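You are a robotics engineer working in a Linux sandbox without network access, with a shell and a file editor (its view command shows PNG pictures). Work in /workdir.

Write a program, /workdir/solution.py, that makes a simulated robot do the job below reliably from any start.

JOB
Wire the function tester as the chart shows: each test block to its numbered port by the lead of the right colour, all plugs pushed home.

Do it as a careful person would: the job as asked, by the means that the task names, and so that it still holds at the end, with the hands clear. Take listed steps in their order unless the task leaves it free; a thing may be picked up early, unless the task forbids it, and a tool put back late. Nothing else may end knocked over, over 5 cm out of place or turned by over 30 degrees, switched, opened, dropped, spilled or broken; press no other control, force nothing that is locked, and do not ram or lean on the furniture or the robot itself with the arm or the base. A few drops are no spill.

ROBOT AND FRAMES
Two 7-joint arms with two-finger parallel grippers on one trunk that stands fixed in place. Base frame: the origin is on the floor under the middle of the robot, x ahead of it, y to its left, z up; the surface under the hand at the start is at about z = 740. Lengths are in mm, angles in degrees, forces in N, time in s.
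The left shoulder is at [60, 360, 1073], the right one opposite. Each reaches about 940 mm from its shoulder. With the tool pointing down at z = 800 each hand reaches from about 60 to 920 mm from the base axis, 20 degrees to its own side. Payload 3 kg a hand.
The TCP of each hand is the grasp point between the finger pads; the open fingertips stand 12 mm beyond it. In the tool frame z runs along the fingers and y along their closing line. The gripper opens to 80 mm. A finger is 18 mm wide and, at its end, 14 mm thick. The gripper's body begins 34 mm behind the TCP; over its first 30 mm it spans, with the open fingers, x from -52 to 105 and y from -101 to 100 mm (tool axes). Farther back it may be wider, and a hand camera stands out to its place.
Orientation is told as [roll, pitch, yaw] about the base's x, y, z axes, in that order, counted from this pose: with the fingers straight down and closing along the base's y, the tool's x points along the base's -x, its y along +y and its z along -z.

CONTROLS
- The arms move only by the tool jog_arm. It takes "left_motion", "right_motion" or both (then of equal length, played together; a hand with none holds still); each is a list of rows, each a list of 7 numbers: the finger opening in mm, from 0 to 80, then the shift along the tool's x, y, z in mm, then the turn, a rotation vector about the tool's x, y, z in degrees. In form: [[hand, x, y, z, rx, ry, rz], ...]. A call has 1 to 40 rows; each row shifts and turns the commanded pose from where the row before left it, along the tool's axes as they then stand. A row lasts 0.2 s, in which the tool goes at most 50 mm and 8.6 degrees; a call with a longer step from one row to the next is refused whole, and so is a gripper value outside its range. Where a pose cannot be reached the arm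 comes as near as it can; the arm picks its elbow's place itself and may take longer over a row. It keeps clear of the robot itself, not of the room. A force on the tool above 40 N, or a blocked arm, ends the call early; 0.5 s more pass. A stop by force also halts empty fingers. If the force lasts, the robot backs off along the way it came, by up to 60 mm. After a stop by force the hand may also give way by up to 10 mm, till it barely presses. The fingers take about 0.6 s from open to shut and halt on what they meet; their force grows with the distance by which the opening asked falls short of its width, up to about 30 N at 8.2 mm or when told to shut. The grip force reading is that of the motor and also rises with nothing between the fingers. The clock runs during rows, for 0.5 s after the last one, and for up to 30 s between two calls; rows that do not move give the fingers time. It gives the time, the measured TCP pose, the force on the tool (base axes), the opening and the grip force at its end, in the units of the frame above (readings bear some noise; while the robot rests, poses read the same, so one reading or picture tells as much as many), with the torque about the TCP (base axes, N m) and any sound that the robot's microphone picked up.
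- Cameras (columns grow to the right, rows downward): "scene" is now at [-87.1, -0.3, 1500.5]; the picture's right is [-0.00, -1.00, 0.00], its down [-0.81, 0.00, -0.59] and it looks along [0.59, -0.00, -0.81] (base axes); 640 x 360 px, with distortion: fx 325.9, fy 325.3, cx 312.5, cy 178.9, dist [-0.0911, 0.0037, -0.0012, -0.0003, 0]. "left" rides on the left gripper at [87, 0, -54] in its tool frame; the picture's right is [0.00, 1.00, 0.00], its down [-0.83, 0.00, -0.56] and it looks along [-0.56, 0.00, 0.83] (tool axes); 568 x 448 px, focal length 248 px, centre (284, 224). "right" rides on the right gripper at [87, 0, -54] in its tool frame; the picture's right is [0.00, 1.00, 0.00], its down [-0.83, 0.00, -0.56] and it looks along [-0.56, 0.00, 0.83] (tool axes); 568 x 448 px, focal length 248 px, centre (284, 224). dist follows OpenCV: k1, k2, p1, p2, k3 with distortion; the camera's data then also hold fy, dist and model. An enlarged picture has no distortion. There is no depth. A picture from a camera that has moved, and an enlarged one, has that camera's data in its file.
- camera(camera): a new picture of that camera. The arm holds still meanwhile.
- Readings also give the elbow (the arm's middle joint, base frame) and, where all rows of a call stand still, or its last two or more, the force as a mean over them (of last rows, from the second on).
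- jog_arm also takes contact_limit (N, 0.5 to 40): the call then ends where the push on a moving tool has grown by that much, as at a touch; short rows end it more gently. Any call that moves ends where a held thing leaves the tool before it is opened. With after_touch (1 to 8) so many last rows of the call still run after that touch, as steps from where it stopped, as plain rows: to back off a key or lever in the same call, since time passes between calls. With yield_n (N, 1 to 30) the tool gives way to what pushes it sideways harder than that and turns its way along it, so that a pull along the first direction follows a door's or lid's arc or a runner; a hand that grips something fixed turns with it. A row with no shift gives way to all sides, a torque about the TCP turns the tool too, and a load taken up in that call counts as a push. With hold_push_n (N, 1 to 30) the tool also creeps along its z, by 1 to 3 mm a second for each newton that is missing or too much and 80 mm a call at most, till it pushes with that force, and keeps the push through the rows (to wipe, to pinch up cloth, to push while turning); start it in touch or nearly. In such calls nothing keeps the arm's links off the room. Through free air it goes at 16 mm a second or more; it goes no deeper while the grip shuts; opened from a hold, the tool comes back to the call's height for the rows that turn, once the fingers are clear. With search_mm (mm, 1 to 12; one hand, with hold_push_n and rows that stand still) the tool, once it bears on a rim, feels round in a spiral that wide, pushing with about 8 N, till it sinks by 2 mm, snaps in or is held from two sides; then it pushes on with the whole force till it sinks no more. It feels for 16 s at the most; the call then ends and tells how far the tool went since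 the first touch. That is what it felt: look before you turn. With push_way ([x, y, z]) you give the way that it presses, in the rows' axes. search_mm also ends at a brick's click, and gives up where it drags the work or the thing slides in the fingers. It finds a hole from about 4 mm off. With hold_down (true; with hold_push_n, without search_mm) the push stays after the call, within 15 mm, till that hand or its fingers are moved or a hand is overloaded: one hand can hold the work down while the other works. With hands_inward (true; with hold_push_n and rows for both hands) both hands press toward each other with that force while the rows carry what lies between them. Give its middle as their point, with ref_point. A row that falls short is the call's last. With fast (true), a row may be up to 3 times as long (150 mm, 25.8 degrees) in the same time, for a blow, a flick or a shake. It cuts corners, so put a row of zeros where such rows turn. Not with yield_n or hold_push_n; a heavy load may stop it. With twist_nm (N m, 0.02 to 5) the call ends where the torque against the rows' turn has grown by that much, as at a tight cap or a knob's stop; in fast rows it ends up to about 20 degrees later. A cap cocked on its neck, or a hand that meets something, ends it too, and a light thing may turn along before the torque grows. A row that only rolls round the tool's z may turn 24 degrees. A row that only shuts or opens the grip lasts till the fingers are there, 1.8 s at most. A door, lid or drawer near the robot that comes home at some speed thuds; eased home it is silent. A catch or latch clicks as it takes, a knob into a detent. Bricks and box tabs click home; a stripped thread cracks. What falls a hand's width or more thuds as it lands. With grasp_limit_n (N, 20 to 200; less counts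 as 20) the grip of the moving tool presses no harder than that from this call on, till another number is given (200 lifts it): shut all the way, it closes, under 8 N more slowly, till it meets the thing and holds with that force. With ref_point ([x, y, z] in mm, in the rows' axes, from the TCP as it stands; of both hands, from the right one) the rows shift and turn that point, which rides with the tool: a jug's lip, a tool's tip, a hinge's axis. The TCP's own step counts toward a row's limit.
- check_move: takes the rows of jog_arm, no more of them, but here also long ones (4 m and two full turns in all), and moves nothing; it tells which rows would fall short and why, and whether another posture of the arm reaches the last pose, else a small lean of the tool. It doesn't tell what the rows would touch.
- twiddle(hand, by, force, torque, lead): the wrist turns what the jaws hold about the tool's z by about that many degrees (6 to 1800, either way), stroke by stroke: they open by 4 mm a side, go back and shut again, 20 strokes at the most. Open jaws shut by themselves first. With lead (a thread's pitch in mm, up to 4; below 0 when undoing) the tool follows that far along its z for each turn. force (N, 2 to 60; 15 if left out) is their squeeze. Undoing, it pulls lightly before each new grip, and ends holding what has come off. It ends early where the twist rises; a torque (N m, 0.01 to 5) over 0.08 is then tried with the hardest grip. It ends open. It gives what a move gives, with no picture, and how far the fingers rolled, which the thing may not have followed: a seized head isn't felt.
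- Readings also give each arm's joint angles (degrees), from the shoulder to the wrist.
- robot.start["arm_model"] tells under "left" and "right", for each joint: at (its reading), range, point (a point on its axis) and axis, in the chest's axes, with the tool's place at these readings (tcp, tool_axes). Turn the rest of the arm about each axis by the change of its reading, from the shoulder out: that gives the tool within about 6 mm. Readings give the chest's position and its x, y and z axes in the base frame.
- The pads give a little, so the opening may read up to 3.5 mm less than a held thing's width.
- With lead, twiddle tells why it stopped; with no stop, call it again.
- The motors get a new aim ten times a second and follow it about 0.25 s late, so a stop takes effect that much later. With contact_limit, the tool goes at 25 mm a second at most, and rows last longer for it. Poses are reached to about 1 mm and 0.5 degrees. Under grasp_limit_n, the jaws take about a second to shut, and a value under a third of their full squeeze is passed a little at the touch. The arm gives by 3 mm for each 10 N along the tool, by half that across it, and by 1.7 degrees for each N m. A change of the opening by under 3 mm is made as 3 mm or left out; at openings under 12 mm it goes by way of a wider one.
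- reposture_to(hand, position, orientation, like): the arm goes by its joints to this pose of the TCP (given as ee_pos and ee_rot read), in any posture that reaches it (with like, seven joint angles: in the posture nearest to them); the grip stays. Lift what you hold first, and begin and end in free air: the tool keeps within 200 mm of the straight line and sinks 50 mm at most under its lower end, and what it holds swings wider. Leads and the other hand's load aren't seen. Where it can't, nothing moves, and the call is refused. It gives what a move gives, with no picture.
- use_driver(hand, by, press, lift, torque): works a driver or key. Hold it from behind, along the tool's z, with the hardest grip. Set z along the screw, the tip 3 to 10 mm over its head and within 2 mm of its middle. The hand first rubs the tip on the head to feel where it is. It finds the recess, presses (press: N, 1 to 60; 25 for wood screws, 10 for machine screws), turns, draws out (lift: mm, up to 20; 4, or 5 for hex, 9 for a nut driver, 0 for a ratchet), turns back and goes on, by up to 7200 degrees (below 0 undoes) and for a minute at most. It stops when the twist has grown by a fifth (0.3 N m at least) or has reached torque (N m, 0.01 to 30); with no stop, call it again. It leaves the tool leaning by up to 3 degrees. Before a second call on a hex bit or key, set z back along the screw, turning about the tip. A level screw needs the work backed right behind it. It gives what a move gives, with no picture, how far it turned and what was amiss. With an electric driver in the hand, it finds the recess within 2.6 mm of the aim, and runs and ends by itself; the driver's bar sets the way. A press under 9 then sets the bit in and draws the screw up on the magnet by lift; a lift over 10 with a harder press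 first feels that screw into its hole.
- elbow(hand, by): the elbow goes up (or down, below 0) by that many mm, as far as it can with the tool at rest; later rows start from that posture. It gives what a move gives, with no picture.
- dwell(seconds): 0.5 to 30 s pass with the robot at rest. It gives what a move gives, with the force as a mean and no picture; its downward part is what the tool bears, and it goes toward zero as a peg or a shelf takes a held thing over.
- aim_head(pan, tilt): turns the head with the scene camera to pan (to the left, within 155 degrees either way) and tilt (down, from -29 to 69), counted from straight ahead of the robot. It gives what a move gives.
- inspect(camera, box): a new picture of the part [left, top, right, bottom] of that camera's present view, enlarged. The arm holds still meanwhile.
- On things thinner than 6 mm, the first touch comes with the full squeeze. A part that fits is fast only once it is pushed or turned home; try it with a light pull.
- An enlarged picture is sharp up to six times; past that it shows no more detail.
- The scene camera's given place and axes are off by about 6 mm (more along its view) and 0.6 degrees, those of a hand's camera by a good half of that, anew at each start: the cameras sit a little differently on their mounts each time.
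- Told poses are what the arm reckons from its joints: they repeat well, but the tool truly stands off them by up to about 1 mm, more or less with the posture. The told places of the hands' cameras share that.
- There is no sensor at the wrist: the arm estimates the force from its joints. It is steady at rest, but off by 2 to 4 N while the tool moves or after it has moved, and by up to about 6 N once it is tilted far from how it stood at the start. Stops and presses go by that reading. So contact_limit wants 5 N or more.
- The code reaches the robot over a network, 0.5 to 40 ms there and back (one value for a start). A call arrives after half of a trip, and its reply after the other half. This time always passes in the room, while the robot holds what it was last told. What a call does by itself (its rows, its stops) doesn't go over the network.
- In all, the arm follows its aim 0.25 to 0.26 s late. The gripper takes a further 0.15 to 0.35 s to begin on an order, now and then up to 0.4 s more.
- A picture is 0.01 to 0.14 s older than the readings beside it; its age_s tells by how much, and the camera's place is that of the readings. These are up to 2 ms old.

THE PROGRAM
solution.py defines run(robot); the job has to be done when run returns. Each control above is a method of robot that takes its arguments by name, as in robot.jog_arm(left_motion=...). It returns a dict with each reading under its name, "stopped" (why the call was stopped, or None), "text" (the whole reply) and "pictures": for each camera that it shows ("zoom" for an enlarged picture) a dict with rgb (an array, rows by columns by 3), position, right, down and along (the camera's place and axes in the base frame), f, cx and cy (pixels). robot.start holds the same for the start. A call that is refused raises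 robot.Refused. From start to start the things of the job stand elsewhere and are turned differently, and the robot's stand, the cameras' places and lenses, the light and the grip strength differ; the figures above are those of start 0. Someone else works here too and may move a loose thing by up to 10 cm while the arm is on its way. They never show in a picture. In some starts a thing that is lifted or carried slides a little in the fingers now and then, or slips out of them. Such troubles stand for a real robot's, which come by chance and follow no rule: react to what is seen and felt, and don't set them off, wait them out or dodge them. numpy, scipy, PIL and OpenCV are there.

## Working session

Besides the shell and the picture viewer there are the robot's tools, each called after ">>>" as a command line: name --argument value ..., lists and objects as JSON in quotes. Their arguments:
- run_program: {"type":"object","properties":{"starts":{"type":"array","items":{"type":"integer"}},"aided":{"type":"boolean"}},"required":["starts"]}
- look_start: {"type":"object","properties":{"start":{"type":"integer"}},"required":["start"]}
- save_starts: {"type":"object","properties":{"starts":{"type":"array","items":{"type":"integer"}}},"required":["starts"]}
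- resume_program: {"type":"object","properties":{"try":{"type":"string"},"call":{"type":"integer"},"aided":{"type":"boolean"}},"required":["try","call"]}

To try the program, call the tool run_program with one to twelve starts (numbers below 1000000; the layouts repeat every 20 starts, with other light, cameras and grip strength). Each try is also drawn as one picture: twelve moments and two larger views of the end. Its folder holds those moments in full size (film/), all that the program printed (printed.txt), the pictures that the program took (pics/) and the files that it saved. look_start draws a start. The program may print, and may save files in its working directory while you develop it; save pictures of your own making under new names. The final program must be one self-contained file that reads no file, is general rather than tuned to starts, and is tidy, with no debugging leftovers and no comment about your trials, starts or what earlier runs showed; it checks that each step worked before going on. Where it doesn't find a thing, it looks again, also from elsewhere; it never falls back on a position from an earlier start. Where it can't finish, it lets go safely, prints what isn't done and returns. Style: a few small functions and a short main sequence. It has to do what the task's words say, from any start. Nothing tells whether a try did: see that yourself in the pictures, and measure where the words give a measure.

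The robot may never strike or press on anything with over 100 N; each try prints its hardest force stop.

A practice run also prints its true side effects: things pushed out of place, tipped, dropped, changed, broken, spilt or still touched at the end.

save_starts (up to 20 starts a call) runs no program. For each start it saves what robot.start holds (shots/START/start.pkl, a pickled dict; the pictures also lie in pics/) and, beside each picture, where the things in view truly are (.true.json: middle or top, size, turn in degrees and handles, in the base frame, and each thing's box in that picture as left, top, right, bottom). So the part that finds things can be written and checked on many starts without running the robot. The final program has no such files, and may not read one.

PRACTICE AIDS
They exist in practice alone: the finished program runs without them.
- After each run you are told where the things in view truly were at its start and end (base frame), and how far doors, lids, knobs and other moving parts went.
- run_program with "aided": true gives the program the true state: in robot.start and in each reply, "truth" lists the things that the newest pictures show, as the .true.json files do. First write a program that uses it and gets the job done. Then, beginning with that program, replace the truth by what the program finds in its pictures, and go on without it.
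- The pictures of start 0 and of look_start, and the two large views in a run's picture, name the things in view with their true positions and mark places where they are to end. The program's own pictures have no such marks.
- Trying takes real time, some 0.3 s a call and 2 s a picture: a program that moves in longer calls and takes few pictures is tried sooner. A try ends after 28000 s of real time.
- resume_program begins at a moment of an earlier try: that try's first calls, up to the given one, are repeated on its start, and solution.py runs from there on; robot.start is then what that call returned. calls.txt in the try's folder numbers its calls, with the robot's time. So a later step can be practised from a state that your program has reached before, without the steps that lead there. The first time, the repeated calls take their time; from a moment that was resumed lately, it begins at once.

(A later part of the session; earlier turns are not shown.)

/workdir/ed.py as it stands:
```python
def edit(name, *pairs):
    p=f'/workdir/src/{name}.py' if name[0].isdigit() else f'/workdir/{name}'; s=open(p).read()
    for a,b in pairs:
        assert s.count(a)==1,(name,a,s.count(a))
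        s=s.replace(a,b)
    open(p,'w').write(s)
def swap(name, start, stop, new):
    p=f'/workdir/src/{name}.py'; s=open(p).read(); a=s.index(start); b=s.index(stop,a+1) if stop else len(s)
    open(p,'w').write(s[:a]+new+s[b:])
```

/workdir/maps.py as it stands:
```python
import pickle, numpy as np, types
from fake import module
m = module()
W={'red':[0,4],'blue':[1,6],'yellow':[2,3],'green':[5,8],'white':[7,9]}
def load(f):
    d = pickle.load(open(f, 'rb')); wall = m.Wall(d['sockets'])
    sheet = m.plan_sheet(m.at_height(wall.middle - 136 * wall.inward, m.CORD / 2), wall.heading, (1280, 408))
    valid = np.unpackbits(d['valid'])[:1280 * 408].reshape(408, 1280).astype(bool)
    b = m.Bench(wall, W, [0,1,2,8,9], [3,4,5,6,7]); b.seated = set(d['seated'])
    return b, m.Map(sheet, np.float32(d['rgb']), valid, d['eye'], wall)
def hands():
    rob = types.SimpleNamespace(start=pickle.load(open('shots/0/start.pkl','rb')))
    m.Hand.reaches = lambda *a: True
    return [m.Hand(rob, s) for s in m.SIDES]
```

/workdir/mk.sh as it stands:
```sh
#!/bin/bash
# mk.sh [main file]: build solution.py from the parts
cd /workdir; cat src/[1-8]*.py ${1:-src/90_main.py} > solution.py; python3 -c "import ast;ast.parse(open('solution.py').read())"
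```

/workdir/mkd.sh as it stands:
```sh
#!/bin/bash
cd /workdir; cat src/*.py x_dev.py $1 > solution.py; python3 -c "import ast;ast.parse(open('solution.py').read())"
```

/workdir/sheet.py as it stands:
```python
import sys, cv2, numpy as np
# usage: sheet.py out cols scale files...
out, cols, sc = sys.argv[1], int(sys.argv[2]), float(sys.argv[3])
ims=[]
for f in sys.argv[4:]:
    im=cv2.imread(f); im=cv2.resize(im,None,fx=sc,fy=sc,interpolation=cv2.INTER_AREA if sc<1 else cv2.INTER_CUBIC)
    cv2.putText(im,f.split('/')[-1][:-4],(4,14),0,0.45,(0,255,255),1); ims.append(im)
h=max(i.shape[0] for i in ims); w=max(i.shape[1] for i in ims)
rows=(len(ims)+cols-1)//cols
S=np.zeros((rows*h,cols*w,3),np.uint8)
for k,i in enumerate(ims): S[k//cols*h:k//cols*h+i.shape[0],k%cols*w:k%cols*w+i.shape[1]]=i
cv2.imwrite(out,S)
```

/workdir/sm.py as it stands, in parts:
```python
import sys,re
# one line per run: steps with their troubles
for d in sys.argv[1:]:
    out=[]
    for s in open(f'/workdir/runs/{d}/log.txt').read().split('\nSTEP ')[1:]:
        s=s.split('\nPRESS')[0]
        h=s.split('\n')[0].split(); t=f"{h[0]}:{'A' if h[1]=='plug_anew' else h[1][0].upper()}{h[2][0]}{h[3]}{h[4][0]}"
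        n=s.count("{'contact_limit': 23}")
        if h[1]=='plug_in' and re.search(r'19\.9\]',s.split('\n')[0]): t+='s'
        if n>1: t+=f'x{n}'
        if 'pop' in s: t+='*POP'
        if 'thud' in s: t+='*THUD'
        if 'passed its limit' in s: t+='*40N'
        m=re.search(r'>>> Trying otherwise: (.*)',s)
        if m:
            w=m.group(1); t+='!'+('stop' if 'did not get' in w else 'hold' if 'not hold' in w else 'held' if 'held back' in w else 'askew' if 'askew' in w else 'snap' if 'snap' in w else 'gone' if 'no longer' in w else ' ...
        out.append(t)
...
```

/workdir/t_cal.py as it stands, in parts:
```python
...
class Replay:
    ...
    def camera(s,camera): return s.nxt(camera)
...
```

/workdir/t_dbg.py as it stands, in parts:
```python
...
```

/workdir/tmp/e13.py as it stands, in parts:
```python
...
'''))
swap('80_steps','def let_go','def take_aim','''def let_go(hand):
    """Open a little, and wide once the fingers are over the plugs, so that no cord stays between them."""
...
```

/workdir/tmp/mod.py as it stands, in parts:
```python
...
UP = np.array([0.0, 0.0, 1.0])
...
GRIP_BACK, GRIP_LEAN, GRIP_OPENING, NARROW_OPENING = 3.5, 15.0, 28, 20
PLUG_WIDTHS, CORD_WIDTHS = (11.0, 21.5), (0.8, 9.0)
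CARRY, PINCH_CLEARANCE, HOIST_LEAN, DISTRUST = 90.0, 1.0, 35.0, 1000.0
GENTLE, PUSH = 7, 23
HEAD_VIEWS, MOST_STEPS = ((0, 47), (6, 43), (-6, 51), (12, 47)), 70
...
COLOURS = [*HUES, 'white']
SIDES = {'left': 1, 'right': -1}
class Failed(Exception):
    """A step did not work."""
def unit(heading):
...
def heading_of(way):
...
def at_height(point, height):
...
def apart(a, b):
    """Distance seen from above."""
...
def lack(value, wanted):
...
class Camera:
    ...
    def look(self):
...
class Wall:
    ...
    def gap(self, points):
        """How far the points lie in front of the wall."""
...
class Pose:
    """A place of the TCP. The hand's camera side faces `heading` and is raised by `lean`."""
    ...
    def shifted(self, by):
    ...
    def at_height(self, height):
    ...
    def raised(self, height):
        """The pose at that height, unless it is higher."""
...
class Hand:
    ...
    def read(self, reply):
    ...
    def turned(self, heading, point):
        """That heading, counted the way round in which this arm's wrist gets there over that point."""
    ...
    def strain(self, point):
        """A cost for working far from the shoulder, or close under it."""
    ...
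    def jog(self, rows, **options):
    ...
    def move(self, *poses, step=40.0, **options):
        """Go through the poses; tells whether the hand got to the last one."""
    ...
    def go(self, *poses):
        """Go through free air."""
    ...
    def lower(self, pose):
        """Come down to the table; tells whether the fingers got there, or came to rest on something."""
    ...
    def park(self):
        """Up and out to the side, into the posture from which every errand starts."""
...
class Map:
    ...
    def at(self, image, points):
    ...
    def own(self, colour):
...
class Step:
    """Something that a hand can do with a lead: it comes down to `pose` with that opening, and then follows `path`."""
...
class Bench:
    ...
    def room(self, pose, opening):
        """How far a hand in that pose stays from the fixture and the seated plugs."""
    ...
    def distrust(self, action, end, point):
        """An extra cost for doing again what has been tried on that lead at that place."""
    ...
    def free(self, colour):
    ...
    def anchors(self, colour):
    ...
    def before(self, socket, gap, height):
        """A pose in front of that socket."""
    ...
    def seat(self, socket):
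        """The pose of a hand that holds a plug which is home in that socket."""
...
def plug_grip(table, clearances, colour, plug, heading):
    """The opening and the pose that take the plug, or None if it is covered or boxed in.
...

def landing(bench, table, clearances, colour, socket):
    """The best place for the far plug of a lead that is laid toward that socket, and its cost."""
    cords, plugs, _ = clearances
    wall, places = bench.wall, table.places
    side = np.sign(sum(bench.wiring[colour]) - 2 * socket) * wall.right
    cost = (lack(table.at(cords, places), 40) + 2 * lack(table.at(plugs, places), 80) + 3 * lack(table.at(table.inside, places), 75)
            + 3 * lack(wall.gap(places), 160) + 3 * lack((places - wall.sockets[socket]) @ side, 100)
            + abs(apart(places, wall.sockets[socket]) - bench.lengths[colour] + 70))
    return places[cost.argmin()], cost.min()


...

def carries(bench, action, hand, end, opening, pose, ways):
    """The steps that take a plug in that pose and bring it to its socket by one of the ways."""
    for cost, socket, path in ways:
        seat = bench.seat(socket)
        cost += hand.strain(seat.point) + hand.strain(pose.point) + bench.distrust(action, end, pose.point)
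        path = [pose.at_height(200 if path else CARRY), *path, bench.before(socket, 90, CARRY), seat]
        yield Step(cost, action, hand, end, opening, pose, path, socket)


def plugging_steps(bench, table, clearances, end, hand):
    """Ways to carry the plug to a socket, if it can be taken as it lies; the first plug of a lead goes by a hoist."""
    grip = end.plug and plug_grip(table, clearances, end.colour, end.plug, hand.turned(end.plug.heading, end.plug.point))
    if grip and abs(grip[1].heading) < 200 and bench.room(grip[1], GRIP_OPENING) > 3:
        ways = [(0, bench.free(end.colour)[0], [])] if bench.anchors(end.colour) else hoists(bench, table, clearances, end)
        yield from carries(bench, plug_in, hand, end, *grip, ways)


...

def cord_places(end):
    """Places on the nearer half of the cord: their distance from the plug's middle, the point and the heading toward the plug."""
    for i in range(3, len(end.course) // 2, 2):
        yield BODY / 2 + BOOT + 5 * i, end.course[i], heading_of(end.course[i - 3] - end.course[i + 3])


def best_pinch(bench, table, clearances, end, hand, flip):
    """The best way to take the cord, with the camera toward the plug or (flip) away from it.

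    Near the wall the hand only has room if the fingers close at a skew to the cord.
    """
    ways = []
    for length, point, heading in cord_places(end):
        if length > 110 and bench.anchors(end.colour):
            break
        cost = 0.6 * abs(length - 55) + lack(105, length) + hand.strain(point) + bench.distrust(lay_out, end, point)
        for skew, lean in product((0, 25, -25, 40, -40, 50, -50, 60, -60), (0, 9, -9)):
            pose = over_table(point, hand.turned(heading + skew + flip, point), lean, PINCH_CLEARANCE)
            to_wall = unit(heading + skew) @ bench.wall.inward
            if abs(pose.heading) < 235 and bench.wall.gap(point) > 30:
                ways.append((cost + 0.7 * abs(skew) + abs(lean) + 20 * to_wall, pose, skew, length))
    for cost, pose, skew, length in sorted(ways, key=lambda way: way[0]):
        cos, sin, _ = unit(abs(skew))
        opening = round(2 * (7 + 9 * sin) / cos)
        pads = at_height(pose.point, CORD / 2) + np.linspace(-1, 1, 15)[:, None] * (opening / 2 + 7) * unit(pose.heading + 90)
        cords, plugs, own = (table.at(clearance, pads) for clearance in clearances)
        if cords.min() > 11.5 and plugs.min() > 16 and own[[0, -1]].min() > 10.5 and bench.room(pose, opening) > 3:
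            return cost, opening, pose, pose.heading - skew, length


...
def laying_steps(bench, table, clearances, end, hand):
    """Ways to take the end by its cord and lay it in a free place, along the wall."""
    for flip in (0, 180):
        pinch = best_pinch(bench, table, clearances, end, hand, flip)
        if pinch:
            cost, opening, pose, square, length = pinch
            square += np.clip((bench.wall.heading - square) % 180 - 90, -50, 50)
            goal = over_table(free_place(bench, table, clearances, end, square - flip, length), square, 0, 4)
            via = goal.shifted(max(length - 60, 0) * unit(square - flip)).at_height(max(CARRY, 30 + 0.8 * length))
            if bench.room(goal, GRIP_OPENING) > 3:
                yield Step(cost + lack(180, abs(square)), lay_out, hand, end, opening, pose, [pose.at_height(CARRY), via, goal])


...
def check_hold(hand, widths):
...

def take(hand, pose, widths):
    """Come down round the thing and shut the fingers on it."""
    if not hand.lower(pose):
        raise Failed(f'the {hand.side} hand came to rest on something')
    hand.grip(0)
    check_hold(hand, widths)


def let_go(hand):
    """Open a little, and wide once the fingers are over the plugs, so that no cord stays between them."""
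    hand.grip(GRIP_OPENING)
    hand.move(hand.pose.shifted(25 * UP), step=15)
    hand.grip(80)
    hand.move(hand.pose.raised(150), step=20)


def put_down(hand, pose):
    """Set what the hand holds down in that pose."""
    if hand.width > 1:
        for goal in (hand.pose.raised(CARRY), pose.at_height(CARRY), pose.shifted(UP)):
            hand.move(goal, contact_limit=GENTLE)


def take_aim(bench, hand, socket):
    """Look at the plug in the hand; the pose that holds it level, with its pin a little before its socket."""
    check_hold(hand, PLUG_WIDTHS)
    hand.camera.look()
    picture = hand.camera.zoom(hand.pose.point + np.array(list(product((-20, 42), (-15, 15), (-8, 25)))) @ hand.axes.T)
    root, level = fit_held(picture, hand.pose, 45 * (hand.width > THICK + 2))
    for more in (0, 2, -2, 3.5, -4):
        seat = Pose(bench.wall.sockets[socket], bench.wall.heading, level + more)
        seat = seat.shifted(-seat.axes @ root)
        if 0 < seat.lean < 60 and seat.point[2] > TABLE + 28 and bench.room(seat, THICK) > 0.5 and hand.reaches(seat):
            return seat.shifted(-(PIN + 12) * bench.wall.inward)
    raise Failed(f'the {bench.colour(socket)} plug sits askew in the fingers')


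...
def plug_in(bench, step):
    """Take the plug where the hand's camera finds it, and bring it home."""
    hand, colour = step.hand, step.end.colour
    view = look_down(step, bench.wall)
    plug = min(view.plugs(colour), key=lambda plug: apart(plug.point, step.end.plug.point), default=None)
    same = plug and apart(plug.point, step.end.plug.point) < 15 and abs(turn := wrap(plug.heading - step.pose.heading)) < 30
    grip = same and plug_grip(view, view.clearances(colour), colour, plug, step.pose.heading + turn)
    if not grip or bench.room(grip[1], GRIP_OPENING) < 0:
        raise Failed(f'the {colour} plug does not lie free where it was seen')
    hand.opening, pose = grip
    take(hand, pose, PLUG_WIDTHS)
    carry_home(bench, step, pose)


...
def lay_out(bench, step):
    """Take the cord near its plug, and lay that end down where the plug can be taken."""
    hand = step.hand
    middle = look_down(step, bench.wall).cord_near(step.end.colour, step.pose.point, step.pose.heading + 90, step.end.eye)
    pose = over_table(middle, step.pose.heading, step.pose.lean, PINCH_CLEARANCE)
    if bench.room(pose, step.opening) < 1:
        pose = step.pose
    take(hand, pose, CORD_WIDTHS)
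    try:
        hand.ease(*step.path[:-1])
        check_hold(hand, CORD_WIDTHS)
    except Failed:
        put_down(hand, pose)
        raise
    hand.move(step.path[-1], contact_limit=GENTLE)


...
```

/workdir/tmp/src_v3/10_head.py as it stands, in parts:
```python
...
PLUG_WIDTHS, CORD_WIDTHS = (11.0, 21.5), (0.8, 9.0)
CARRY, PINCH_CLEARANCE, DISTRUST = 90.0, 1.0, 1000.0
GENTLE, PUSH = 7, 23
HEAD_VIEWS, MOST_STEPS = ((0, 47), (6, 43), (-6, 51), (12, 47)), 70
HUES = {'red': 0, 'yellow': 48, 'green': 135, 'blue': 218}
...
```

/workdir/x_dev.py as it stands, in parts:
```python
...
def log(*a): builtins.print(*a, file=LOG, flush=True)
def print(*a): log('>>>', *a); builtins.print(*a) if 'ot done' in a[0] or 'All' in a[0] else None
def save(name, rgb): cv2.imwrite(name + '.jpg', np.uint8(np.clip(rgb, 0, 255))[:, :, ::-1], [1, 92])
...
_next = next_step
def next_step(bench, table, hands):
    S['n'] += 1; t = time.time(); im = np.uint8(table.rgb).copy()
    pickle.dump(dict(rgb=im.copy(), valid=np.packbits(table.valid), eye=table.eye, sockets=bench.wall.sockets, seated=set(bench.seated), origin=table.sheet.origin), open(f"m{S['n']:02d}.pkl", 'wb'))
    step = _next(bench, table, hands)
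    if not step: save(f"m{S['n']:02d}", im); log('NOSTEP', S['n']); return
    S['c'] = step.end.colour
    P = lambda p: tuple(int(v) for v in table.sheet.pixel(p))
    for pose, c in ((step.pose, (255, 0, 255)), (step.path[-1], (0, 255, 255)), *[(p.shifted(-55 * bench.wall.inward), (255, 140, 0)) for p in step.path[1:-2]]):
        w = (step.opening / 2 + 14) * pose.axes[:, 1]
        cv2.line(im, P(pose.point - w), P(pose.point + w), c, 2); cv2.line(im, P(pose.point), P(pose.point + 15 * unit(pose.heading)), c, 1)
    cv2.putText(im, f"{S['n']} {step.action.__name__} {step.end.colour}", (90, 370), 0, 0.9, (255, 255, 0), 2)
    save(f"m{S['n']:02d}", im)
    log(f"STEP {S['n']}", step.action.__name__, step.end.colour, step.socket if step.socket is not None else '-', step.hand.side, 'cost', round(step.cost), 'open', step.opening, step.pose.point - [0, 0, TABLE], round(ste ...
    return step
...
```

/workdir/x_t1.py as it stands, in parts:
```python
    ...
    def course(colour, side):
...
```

```bash
cd /workdir && cat > tmp/e.py <<'E'
import sys; sys.path.insert(0,'/workdir')
from ed import *
swap('70_plan','def landing(','def carries(','''def landing(bench, table, clearances, colour, socket, hand):
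    """Where the hand is to begin laying a hanging lead toward that socket, for its far plug to lie free; and the cost."""
    cords, plugs, _ = clearances
    wall, places = bench.wall, table.places
    side = np.sign(sum(bench.wiring[colour]) - 2 * socket) * wall.right
    holds = places + OVERHANG * wall.inward + 45 * side
    cost = (lack(table.at(cords, places), 40) + 2 * lack(table.at(plugs, places), 80) + 3 * lack(table.at(table.inside, places), 75)
            + 3 * lack(wall.gap(places), 175) + 3 * lack((places - wall.sockets[socket]) @ side, 100)
            + abs(apart(places, wall.sockets[socket]) - bench.lengths[colour] + 100) + 20 * lack(holds[:, 1] * hand.sign, -ACROSS))
    return holds[cost.argmin()], cost.min()


def hoists(bench, table, clearances, end, hand):
    """For either socket, the way that lifts the whole lead clear and lays it down on top of all others, with its cost."""
    wall, height = bench.wall, bench.lengths[end.colour] + 25
    middle = end.course.mean(0)
    middle += (wall.gap(middle) - np.clip(wall.gap(middle) + 30, 170, 250) + OVERHANG) * wall.inward
    middle[1] = hand.sign * max(middle[1] * hand.sign, -ACROSS)
    for socket in bench.wiring[end.colour]:
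        hold, cost = landing(bench, table, clearances, end.colour, socket, hand)
        yield cost, socket, [Pose(at_height(point, height), wall.heading, HOIST_LEAN) for point in (middle, hold)]


''')
swap('70_plan','def plugging_steps(','def cord_places(','''def free_grip(bench, table, clearances, end, hand):
    """The opening and the pose in which the hand takes the plug as it lies, or None."""
    grip = end.plug and plug_grip(table, clearances, end.colour, end.plug, hand.turned(end.plug.heading, end.plug.point))
    return grip if grip and abs(grip[1].heading) < 200 and bench.room(grip[1], GRIP_OPENING) > 3 else None


def plugging_steps(bench, table, clearances, end, hand):
    """Ways to carry a plug that lies free to a socket; the first plug of a lead goes by a hoist."""
    if grip := free_grip(bench, table, clearances, end, hand):
        ways = [(0, bench.free(end.colour)[0], [])] if bench.anchors(end.colour) else hoists(bench, table, clearances, end, hand)
        yield from carries(bench, plug_in, hand, end, *grip, ways)


def replugging_steps(bench, table, clearances, end, hand):
    """Ways to begin the lead anew: its seated plug is drawn out and goes by a hoist."""
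    for socket in bench.anchors(end.colour):
        ways = hoists(bench, table, clearances, end, hand)
        for step in carries(bench, plug_anew, hand, end, GRIP_OPENING, bench.seat(socket), ways):
            step.path[0] = bench.before(socket, 100, 200)
            yield step


''')
edit('70_plan',("""        if length > 110 and bench.anchors(end.colour):
            break
        cost = 0.6 * abs(length - 55) + lack(105, length) + hand.strain(point) + bench.distrust(lay_out, end, point)
""","""        cost = 0.6 * abs(length - 55) + DISTRUST * (length > 110) + hand.strain(point) + bench.distrust(lay_out, end, point)
"""),
('''    Near the wall the hand only has room if the fingers close at a skew to the cord.
''','''    Near the wall the hand only has room if the fingers close at a skew to the cord.
    Far from the plug is a last resort, as the cord then folds and may hook on a finger.
'''),
('''    for flip in (0, 180):
        pinch = best_pinch(''','''    needless = 0.6 * DISTRUST * bool(free_grip(bench, table, clearances, end, hand))
    for flip in (0, 180):
        pinch = best_pinch('''),
("yield Step(cost + lack(180, abs(square)), lay_out, hand, end, opening, pose, [pose.at_height(CARRY), via, goal])",
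 "cost += needless + lack(180, abs(square))\n                yield Step(cost, lay_out, hand, end, opening, pose, [pose.at_height(CARRY), via, goal])"))
edit('10_head',("CARRY, PINCH_CLEARANCE, HOIST_LEAN, DISTRUST = 90.0, 1.0, 35.0, 1000.0\n","CARRY, PINCH_CLEARANCE, DISTRUST = 90.0, 1.0, 1000.0\nHOIST_LEAN, OVERHANG, ACROSS = 35.0, 55.0, 280.0\n"))
swap('80_steps','def take(hand','def let_go(','''def take(hand, pose, openings, widths):
    """Come down round the thing with the first of the openings that passes it, and shut the fingers on it."""
    for hand.opening in openings:
        if hand.lower(pose):
            hand.grip(0)
            return check_hold(hand, widths)
    raise Failed(f'the {hand.side} hand came to rest on something')


''')
swap('80_steps','def put_down(','def take_aim(','''def put_down(hand, pose):
    """Set what the hand holds down in that pose or, where the arm cannot fold so far, a little farther out."""
    for out in (0, 20, 40):
        goal = pose.shifted(out * unit(heading_of(pose.point - hand.shoulder)) + UP)
        if hand.width > 1 and (out == 0 or hand.pose.point[2] > goal.point[2] + 25):
            for waypoint in (hand.pose.raised(CARRY), goal.at_height(CARRY), goal):
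                hand.move(waypoint, contact_limit=GENTLE)


''')
edit('80_steps',("""    hand.opening, pose = grip
    take(hand, pose, PLUG_WIDTHS)
""","""    opening, pose = grip
    take(hand, pose, sorted({opening, GRIP_OPENING}), PLUG_WIDTHS)
"""),("take(hand, pose, CORD_WIDTHS)","take(hand, pose, [step.opening], CORD_WIDTHS)"))
E
python3 tmp/e.py && cat x_t4.py | head -40
```

```text
_ph = push_home
class Done(Exception): pass
def push_home(bench, step):
    hand, wall = step.hand, bench.wall; socket = wall.sockets[step.end.socket]
    def rock(pose, by):
        t = Pose(socket, pose.heading, pose.lean + by)
        return t.shifted(t.axes @ pose.axes.T @ (pose.point - socket))
    def hard(n):
        ahead = [0.0, *map(float, 2 * hand.axes.T @ wall.inward), 0.0, 0.0, 0.0]
        return 'snap' in hand.jog([ahead] * 8, contact_limit=n)['text']
    for off in (7, -7, 11):
        for method in ('rock', 'lift', 'hard'):
            r0 = take_aim(bench, hand, step.end)
            ready = rock(r0.shifted(22 * wall.inward), off).shifted(-22 * wall.inward)
            if bench.room(ready.shifted(22 * wall.inward), THICK) < 0.5: continue
            hand.ease(ready); hand.settle(ready)
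            log('TRIAL', off, method)
            ok = press(hand, wall, 40); log('  first', ok)
            if not ok:
                at = hand.pose
                if method == 'rock':
                    for by in (-6 * np.sign(off),):
                        hand.move(rock(at, by), contact_limit=PUSH); ok = 'snap' in hand.reply['text'] or press(hand, wall, 12); log('  rock', by, ok)
                elif method == 'lift':
                    for by in (4, 7):
                        hand.move(at.shifted(by * np.sign(off) * UP), contact_limit=PUSH, step=2); ok = 'snap' in hand.reply['text'] or press(hand, wall, 12); log('  lift', by, ok)
                        if ok: break
                else:
                    ok = hard(33); log('  hard', ok)
            hand.move(hand.pose.shifted(-25 * wall.inward), step=5)
            hand.ease(step.via)
    raise Done
_run = run
def run(robot):
    try: _run(robot)
    except Done: pass
```

```bash
cd /workdir && cat > x_t5.py <<'E'

def run(robot):
    head, hands = Camera(robot, 'scene'), [Hand(robot, side) for side in SIDES]
    hand = hands[1]
    def shot(n): save(n, np.hstack([cv2.resize(head.look().rgb[60:330, 140:500], (597, 448)), hand.camera.look().rgb]))
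    shot('s0')
    hand.go(Pose(at_height([351, 0], 170), 0, 0)); shot('s1')
    for i, (turn, count) in enumerate(((8, 7), (-8, 14), (8, 7))):
        hand.jog([[80.0, 0, 0, 0, turn, 0, 0]] * count); shot(f's{i + 2}')
    hand.park(); shot('s5')
E
./mkd.sh x_t5.py
```

```text
(no output)
```

>>> resume_program --try "023_start609" --call 276 --aided true

```text
start 609: the program ran to its end; ended at 519 s after 19 calls; force stops 0; side effects: none; picture: runs/024_start609/film.png
truly, at the start (base frame, mm): red lead middle [460.0, -1.0, 743.0]; red plug middle [421.0, 272.0, 747.0], turned 25.0 degrees; red plug middle [490.0, -275.0, 747.0], turned 124.0 degrees; blue lead middle [293.0, -30.0, 743.0]; blue plug middle [288.0, 246.0, 747.0], turned -83.0 degrees; blue plug middle [302.0, -306.0, 747.0], turned -74.0 degrees; yellow lead middle [466.0, 124.0, 745.0]; yellow plug middle [477.0, 310.0, 747.0], turned -142.0 degrees; yellow plug middle [452.0, -61.0, 748.0], turned -83.0 degrees; green lead middle [321.0, -19.0, 743.0]; green plug middle [334.0, 197.0, 747.0], turned -91.0 degrees; green plug middle [318.0, -234.0, 747.0], turned -69.0 degrees; white lead middle [341.0, 64.0, 744.0]; white plug middle [371.0, 288.0, 747.0], turned 82.0 degrees; white plug middle [311.0, -160.0, 748.0], turned -96.0 degrees; wiring chart middle [784.0, 194.0, 906.0], turned -83.0 degrees
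truly, at the end (base frame, mm): red lead middle [388.0, 273.0, 752.0]; red plug middle [493.0, 112.0, 747.0], turned 110.0 degrees; red plug middle [508.0, 455.0, 780.0], turned 90.0 degrees; blue lead middle [384.0, 196.0, 749.0]; blue plug middle [376.0, -64.0, 747.0], turned 5.0 degrees; blue plug middle [508.0, 360.0, 780.0], turned -63.0 degrees; yellow lead middle [287.0, 18.0, 770.0]; yellow plug middle [323.0, 109.0, 751.0], turned 4.0 degrees; yellow plug middle [350.0, -9.0, 752.0], turned -36.0 degrees; green lead middle [321.0, -19.0, 743.0]; green plug middle [330.0, 197.0, 747.0], turned 83.0 degrees; green plug middle [318.0, -234.0, 747.0], turned -40.0 degrees; white lead middle [340.0, 64.0, 744.0]; white plug middle [371.0, 288.0, 747.0], turned 61.0 degrees; white plug middle [311.0, -160.0, 748.0], turned -95.0 degrees
```

```bash
cd /workdir && cat runs/024_start609/log.txt | cut -c1-200; python3 sheet.py tmp/a.png 2 0.7 runs/024_start609/s?.jpg
```

```text
   502s r 18  [ 355.2 -118.4  201.9] -39 0 w 79.5 F [-1.  -1.5  0.4] [ 46 -16  -8 157  -3  38 -98]  
   503s r 5  [348.3  -1.6 167.7] 0 0 w 79.5 F [-0.3 -2.4 -0.3] [  55    1   -4  144    0   34 -129]  
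   507s r 7  [348.8  -1.4 168.2] 0 0 w 79.5 F [-1.4 -1.3  0.4] [ -43   49   67  160  -33  -19 -138]  
   511s r 14  [349.   -1.  168.2] 0 0 w 79.5 F [-1.2 -2.5 -0.5] [ 21  39  46 105 -40 107 -94]  
   513s r 7  [349.3  -1.2 168.5] 0 0 w 79.5 F [-1.9 -1.2  1.1] [ -30    8   79  144  -15   35 -118]  
   517s r 18  [ 372.  -399.9  279.5] -133 0 w 79.5 F [ 0.1 -1.   0. ] [-138   56  132  160  -40   70  -21]  
   519s r 6  [ 380.3 -540.5  318.3] -180 0 w 79.5 F [-1.1 -0.4 -1.1] [-147   55  126  148  -42   76    6]  
```

View /workdir/tmp/a.png

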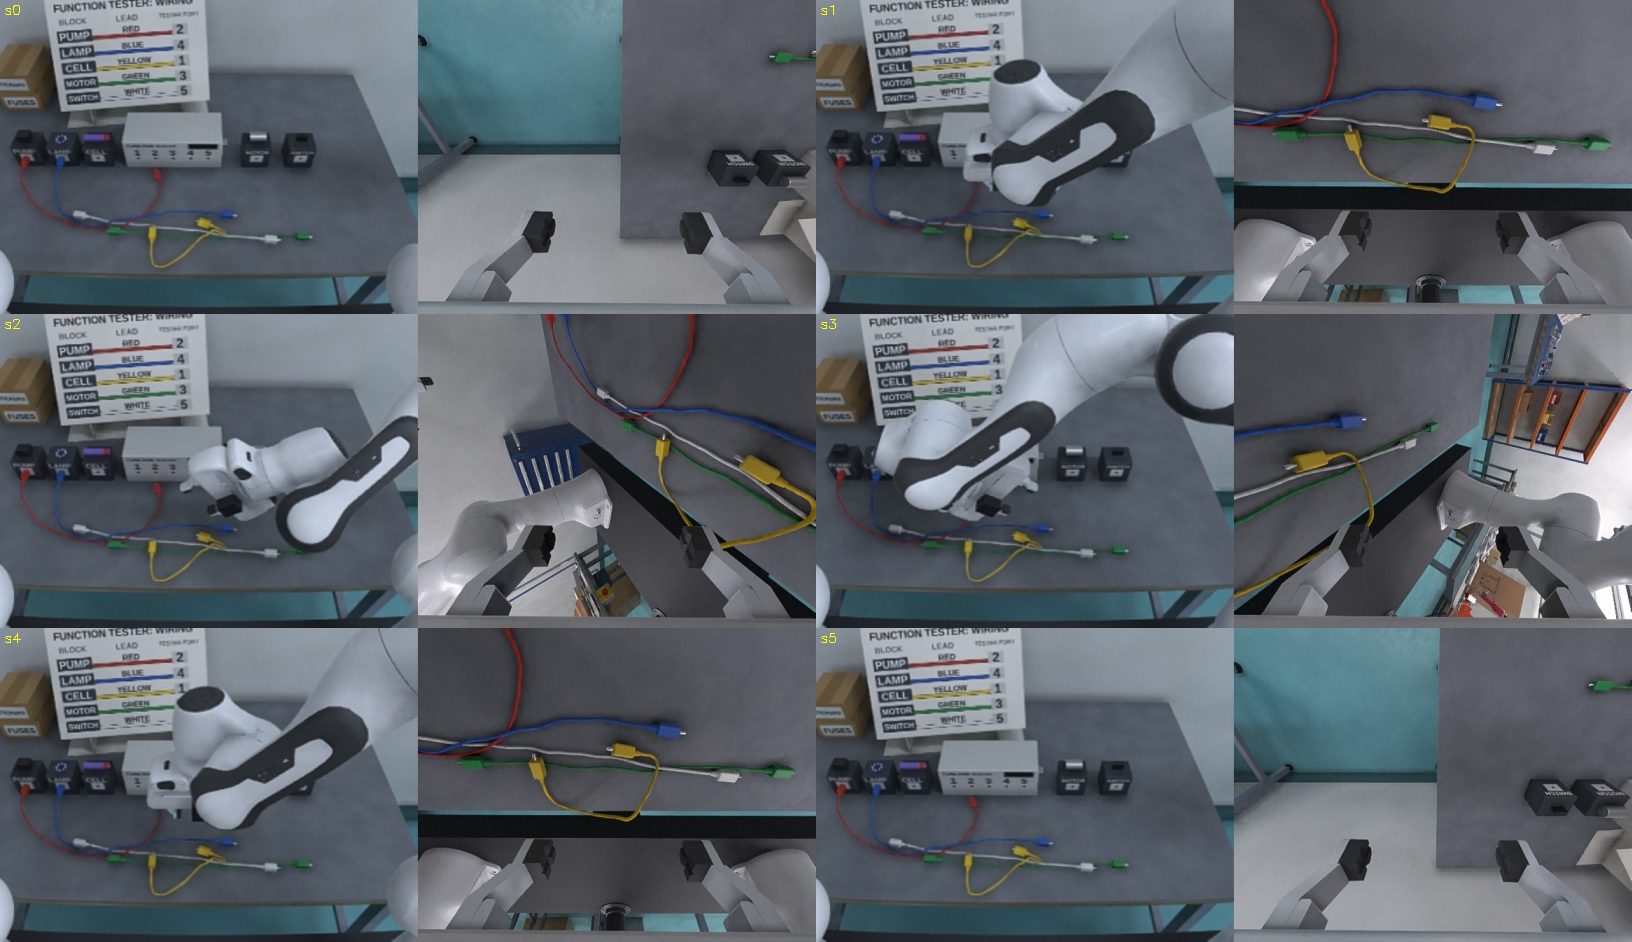

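```bash
cd /workdir && cat runs/0*/log.txt | grep -o "stopped in row [0-9]* ([a-z]* hand): .\{0,28\}" | sed -E 's/.*hand\): //' | sort | uniq -c; grep -l "left the\|leaves\|slip" runs/*/log.txt | head; python3 - <<'E'
import re,glob
n=0;tot=0
for f in sorted(glob.glob('/workdir/runs/0[12]*/log.txt')):
    last=None
    for l in open(f):
        m=re.search(r"\] -?\d+ (-?\d+) w ([\d.]+) .*HELD (\w) (\S+) (\S+) (\S+) t(\S+)",l)
        w=re.search(r" w ([\d.]+) F",l)
        if m:
            cur=[float(v) for v in (m.group(1),m.group(2),*m.groups()[3:6])]
            if not last: tot+=1
            if last and "23}" not in l and abs(cur[0]-last[0])<4 and max(abs(cur[2]-last[2]),abs(cur[4]-last[4]))>2.2: n+=1; print(f[14:26],'slide',last,cur)
            last=cur
        elif w:
            if last and float(w.group(1))<9: print(f[14:26],'LOST',l[:150].rstrip())
            last=None
print(n,tot)
E
```

```text
   1763 changed by as much as was as
     64 it sank and bears again, or 
      1 passed its limit at 103 N (t
     14 passed its limit at 40 N (th
      1 passed its limit at 47 N (th
      3 the arm was blocked (forearm
     70 the force on the tool change
      5 the force on the tool passed
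      4 the held thing left the tool
runs/013_start2/log.txt
runs/017_start115/log.txt
runs/018_start216/log.txt
runs/023_start612/log.txt
017_start100 slide [29.0, 14.1, 7.0, -0.2, -5.1] [29.0, 14.1, 7.1, 0.1, -8.1]
017_start111 LOST    661s r 2 {'contact_limit': 7} [331.5 -22.8  89.6] 57 0 w 2.7 F [0.6 1.6 0.7] [  72   10  -19  149   10   20 -193]
017_start119 slide [15.0, 15.3, 21.8, 4.4, -15.4] [15.0, 0.0, 21.6, 4.5, -18.0]
017_start119 LOST    494s l 2 {'contact_limit': 7} [408.6 194.2  89.9] 89 15 w 0.0 F [-0.5  0.   0.7] [ 21   6   5 152 -28  30 -38]
017_start7/l slide [15.0, 19.8, 6.7, 0.2, -4.2] [15.0, 14.4, 7.4, -1.5, -9.5]
018_start202 slide [-10.0, 2.5, 25.2, 9.6, -8.1] [-10.0, 2.5, 24.8, 9.1, -11.5]
018_start202 slide [6.0, 17.2, 3.0, -0.3, -4.5] [6.0, 14.3, 3.0, -0.0, -7.1]
018_start211 slide [15.0, 16.9, 11.6, -0.1, -13.9] [15.0, 0.0, 11.7, 1.0, -21.4]
018_start211 LOST    285s l 2 {'contact_limit': 7} [375.1 210.2  89.2] 93 15 w 0.0 F [-0.7 -1.3 -1.2] [  1   2  25 158 -29  29 -33]
018_start216 LOST    773s l 2 {'contact_limit': 7} [414.3  86.2  82.7] 112 15 w 0.0 F [-0.2  0.  -1.8] [ 10  18  28 136 -24  42  -9] stopped in row 2 (left hand): the h
019_start311 slide [-28.0, 0.0, -10.7, -9.3, -22.5] [-28.0, 0.0, -29.5, 0.8, -4.0]
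019_start311 LOST    972s l 4  [445.  306.3 148.9] 180 -28 w 0.0 F [-0.3 -2.   0.5] [-61 -34  91 159 108  18 -67]
019_start319 LOST    340s r 9 {'contact_limit': 7} [330.2 247.5  90.5] -37 0 w 2.1 F [-0.5  1.7  0.2] [ 64  38   1 100  -1  41 -76]
020_start1/l slide [52.0, 14.5, 2.7, 0.0, -3.1] [51.0, 14.5, -0.8, -0.4, -1.6]
023_start619 slide [15.0, 14.3, 6.0, -0.5, -12.8] [16.0, 13.8, 6.3, -1.0, -15.4]
9 1275
```

```bash
cd /workdir && for r in 013_start2 017_start115 018_start216 023_start612; do echo == $r; grep -B4 -A4 "left the" runs/$r/log.txt | sed -E 's/\[ *-?[0-9]+ +-?[0-9]+ +-?[0-9]+ +-?[0-9]+ +-?[0-9]+ +-?[0-9]+ +-?[0-9]+\]//' | cut -c1-210; done
```

```text
== 013_start2
   455s l 14  [318.8 100.8  90. ] 99 15 w 28.3 F [ 0.  -2.   0.1]  
   456s l 2  [320.   98.3  40. ] 97 15 w 28.3 F [ 0.2 -1.9 -0.8]  
   457s l 1 {'contact_limit': 8} [320.6  97.8  19.8] 97 15 w 28.3 F [ 0.1 -1.4 -0.1]  
   458s l 3  [320.5  97.2  21. ] 97 15 w 14.3 F [-0.4 -0.4  4. ]  stopped in row 1 (left hand): the force on the tool passed its limit at 40 N (the readings are from after the stop); the commanded pose is now t
   459s l 16 {'contact_limit': 12} [320.2  97.6  29.1] 97 15 w 14.0 F [ 0.  -0.5 -0.3]  stopped in row 1 (left hand): the held thing left the tool; the commanded pose is now the measured one
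   460s l 1 {'contact_limit': 8} [320.6  97.4  23.3] 97 15 w 14.0 F [-0.8 -0.4  0.6]  stopped in row 1 (left hand): the force on the tool changed by as much as was asked; the commanded pose now lies on the row'
   461s l 3  [320.6  97.4  23.3] 97 15 w 28.1 F [-0.9 -0.1 -0.9]  
   463s l 5  [319.6  97.8  90.4] 97 15 w 28.1 F [ 0.3 -1.8 -2.1]  
>>> Trying otherwise: the left hand did not get where it was sent.
== 017_start115
STEP 3 lay_out red 0 left cost 142 open 68 [446.5 149.7  14.3] 132 -9 -> [383.1 243.2  16. ] 90 gap 76 1.5s
   124s l 13  [445.5 149.3  89.6] 132 -9 w 68.0 F [-1.   1.4 -0.3]   
   126s l 1 {'contact_limit': 7} [448.7 150.5  59.2] 132 -9 w 68.0 F [-0.8 -0.1 -1.5]   
   128s l 2 {'contact_limit': 7} [448.1 151.6  14.5] 132 -9 w 68.0 F [-1.2  0.9 -0.7]   
   130s l 3  [447.9 151.2  14.8] 132 -9 w 2.9 F [-1.7  0.5 -0.7]  stopped in row 3 (left hand): the held thing left the tool;  
   133s l 2 {'contact_limit': 7} [447.4 151.   89.7] 132 -9 w 2.9 F [-0.6 -1.1 -3.4]   
   142s l 6 {'contact_limit': 7} [382.8 337.9 153. ] 90 0 w 2.9 F [-1.4 -0.6 -0.8]   
   149s l 5 {'contact_limit': 7} [383.  243.4  18.8] 90 -1 w 2.9 F [-0.5  0.3  3. ]  stopped in row 5 (left hand): changed by as much as was aske 
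   151s l 3  [383.3 243.2  17.7] 90 0 w 23.8 F [-1.9 -0.1 -0.1]   
== 018_start216
   765s l 1 {'contact_limit': 7} [413.9  85.6  64.6] 113 15 w 28.2 F [-1.5  0.1  1.8]   
   767s l 2 {'contact_limit': 7} [413.4  85.6  23.7] 112 15 w 28.2 F [-0.7  1.5 -0.2]   
   768s l 3 {'contact_limit': 7} [415.1  85.9  19.9] 112 15 w 28.2 F [-0.3  0.5  1. ]   
   770s l 3  [415.  86.  20.] 112 15 w 15.0 F [-0.3  1.8  0. ]   HELD w 5.0 -0.9 -10.0 t84
   773s l 2 {'contact_limit': 7} [414.3  86.2  82.7] 112 15 w 0.0 F [-0.2  0.  -1.8]  stopped in row 2 (left hand): the held thing left the tool;  heard: thud 
   774s l 1 {'contact_limit': 7} [414.4  85.8  90.1] 112 15 w 0.0 F [-0.9 -1.4 -2.5]   
   783s l 15 {'contact_limit': 7} [ 481.2 -121.1   89.5] 0 15 w 0.0 F [-0.6  1.3  0.2]   
   785s l 3  [ 481.2 -120.7   90. ] 0 15 w 28.0 F [ 0.   1.2 -0.4]   
   786s l 2  [ 481.  -121.   114.9] 0 15 w 28.0 F [-0.4  0.1 -2.4]   
== 023_start612
   57s r 1  [516.9  79.7  88. ] -162 -9 w 58.8 F [-0.3 -1.   0.1]   
   59s r 1 {'contact_limit': 7} [518.7  79.5  65.4] -163 -9 w 58.8 F [-0.9 -0.5 -0.2]   
   61s r 1 {'contact_limit': 7} [518.1  80.   27.1] -163 -9 w 58.8 F [-0.3  0.3  0.3]   
   63s r 9 {'contact_limit': 7} [518.9  80.1  14.9] -163 -9 w 58.8 F [ 0.2 -0.1  0.7]   
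   65s r 3  [518.4  80.1  14.8] -162 -9 w 2.2 F [-0.2  0.4  1.7]  stopped in row 1 (right hand): the held thing left the tool; 
   68s r 2 {'contact_limit': 7} [518.7  78.7  90. ] -163 -9 w 2.2 F [-0.5 -0.3 -1.6]   
   77s r 10 {'contact_limit': 7} [352.1 -31.4 149.9] -90 0 w 2.2 F [-0.2  0.1 -1.5]   
   84s r 5 {'contact_limit': 7} [350.9  55.9  16.4] -90 0 w 2.2 F [ 1.4 -1.6  1.3]  stopped in row 5 (right hand): changed by as much as was ask 
   86s r 3  [350.9  55.9  16.4] -90 0 w 28.1 F [ 1.5 -0.8  0.2]   
```

```bash
cd /workdir && python3 - <<'E'
s=open('x_dev.py').read()
s=s.replace("    step = _next(bench, table, hands)\n","    for c in COLOURS:\n        if table.own(c).sum() < 900: log('  MISSING', c, table.own(c).sum())\n    step = _next(bench, table, hands)\n")
s=s.replace("p.shifted(-55 * bench.wall.inward)","p.shifted(-OVERHANG * bench.wall.inward)")
open('x_dev.py','w').write(s)
s=open('sm.py').read()
s=s.replace("        if 'thud' in s","        if 'MISSING' in s: t+='*MISSING'\n        if 'left the tool' in s: t+='*LEFT'\n        if 'thud' in s")
open('sm.py','w').write(s)
E
./mk.sh && python3 t_dbg.py runs/023_start605/m05.pkl | head -20; ./mkd.sh
```

```text
{2, 3}
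red (array([ 525., -305.,  748.]), -95, 148) 550
    plug_in right 162 28 [ 525. -301.  755.] -95 0 [ 558.  -12. 1315.] [ 556.  -56. 1315.] [583. 405. 830.] [656. 405. 788.]
    plug_in right 425 28 [ 525. -301.  755.] -95 4 [ 558.  -12. 1315.] [ 396.  274. 1315.] [583.  65. 830.] [656.  65. 788.]
    lay_out left 186 33 [ 531. -255.  753.] 230 None [ 509. -298.  830.] [ 509. -298.  756.]
    lay_out left 79 14 [ 531. -245.  753.] 90 None [ 509. -288.  830.] [ 509. -288.  756.]
    lay_out right 651 14 [ 531. -245.  753.] -90 None [ 509. -288.  830.] [ 509. -288.  756.]
    lay_out right 676 59 [ 531. -245.  753.] 30 None [ 509. -288.  830.] [ 509. -288.  756.]
red (array([573., 241., 748.]), 95, 100) 550
    lay_out left 82 33 [579. 192. 754.] 130 None [517. 291. 830.] [517. 291. 756.]
    lay_out left 228 59 [579. 162. 754.] 211 None [493. 313. 834.] [493. 293. 756.]
    lay_out right 193 33 [579. 192. 754.] -230 None [517. 291. 830.] [517. 291. 756.]
    lay_out right 103 33 [579. 192. 754.] -50 None [517. 291. 830.] [517. 291. 756.]
green (array([ 481., -224.,  748.]), -87, 192) 430
    plug_in right 176 28 [ 481. -220.  755.] -87 5 [ 496.   10. 1195.] [ 540. -296. 1195.] [583.  20. 830.] [656.  20. 788.]
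    plug_in right 106 28 [ 481. -220.  755.] -87 8 [ 496.   10. 1195.] [ 540.  122. 1195.] [ 583. -195.  830.] [ 656. -195.  788.]
    lay_out left 181 43 [ 480. -165.  753.] 226 None [ 477. -216.  830.] [ 477. -216.  756.]
    lay_out left 72 14 [ 480. -165.  753.] 96 None [ 477. -216.  830.] [ 477. -216.  756.]
    lay_out right 651 14 [ 480. -165.  753.] -84 None [ 477. -216.  830.] [ 477. -216.  756.]
    lay_out right 670 43 [ 480. -165.  753.] 46 None [ 477. -216.  830.] [ 477. -216.  756.]
```

```bash
cd /workdir && cat > tmp/e.py <<'E'
import sys; sys.path.insert(0,'/workdir')
from ed import *
edit('70_plan',("""    cost = (lack(table.at(cords, places), 40) + 2 * lack(table.at(plugs, places), 80) + 3 * lack(table.at(table.inside, places), 75)
            + 3 * lack(wall.gap(places), 175) + 3 * lack((places - wall.sockets[socket]) @ side, 100)
            + abs(apart(places, wall.sockets[socket]) - bench.lengths[colour] + 100) + 20 * lack(holds[:, 1] * hand.sign, -ACROSS))
""","""    cost = lack(table.at(cords, places), 40) + 2 * lack(table.at(plugs, places), 80)
    cost += 0.15 * lack(table.at(table.inside, places), 80) ** 2 + 3 * lack(wall.gap(places), 175)
    cost += 3 * lack((places - wall.sockets[socket]) @ side, 100) + 20 * lack(holds[:, 1] * hand.sign, -ACROSS)
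    cost += abs(apart(places, wall.sockets[socket]) - bench.lengths[colour] + 100)
"""))
swap('70_plan','def free_grip(','def replugging_steps(','''def free_grip(bench, table, clearances, end, hand):
    """The opening and the pose that take the plug as it lies, or None."""
    grip = end.plug and plug_grip(table, clearances, end.colour, end.plug, hand.turned(end.plug.heading, end.plug.point))
    return grip if grip and bench.room(grip[1], GRIP_OPENING) > 3 else None


def plugging_steps(bench, table, clearances, end, hand):
    """Ways to carry a plug that lies free to a socket; the first plug of a lead goes by a hoist."""
    grip = free_grip(bench, table, clearances, end, hand)
    if grip and abs(grip[1].heading) < 200:
        ways = [(0, bench.free(end.colour)[0], [])] if bench.anchors(end.colour) else hoists(bench, table, clearances, end, hand)
        yield from carries(bench, plug_in, hand, end, *grip, ways)


''')
E
python3 tmp/e.py; ./mk.sh && python3 t_dbg.py runs/023_start605/m05.pkl | head -8; ./mkd.sh
```

```text
{2, 3}
red (array([ 525., -305.,  748.]), -95, 148) 550
    plug_in right 162 28 [ 525. -301.  755.] -95 0 [ 558.  -12. 1315.] [ 556.  -56. 1315.] [583. 405. 830.] [656. 405. 788.]
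    plug_in right 473 28 [ 525. -301.  755.] -95 4 [ 558.  -12. 1315.] [ 556.  274. 1315.] [583.  65. 830.] [656.  65. 788.]
    lay_out left 786 33 [ 531. -255.  753.] 230 None [ 509. -298.  830.] [ 509. -298.  756.]
    lay_out left 679 14 [ 531. -245.  753.] 90 None [ 509. -288.  830.] [ 509. -288.  756.]
    lay_out right 651 14 [ 531. -245.  753.] -90 None [ 509. -288.  830.] [ 509. -288.  756.]
    lay_out right 676 59 [ 531. -245.  753.] 30 None [ 509. -288.  830.] [ 509. -288.  756.]
```

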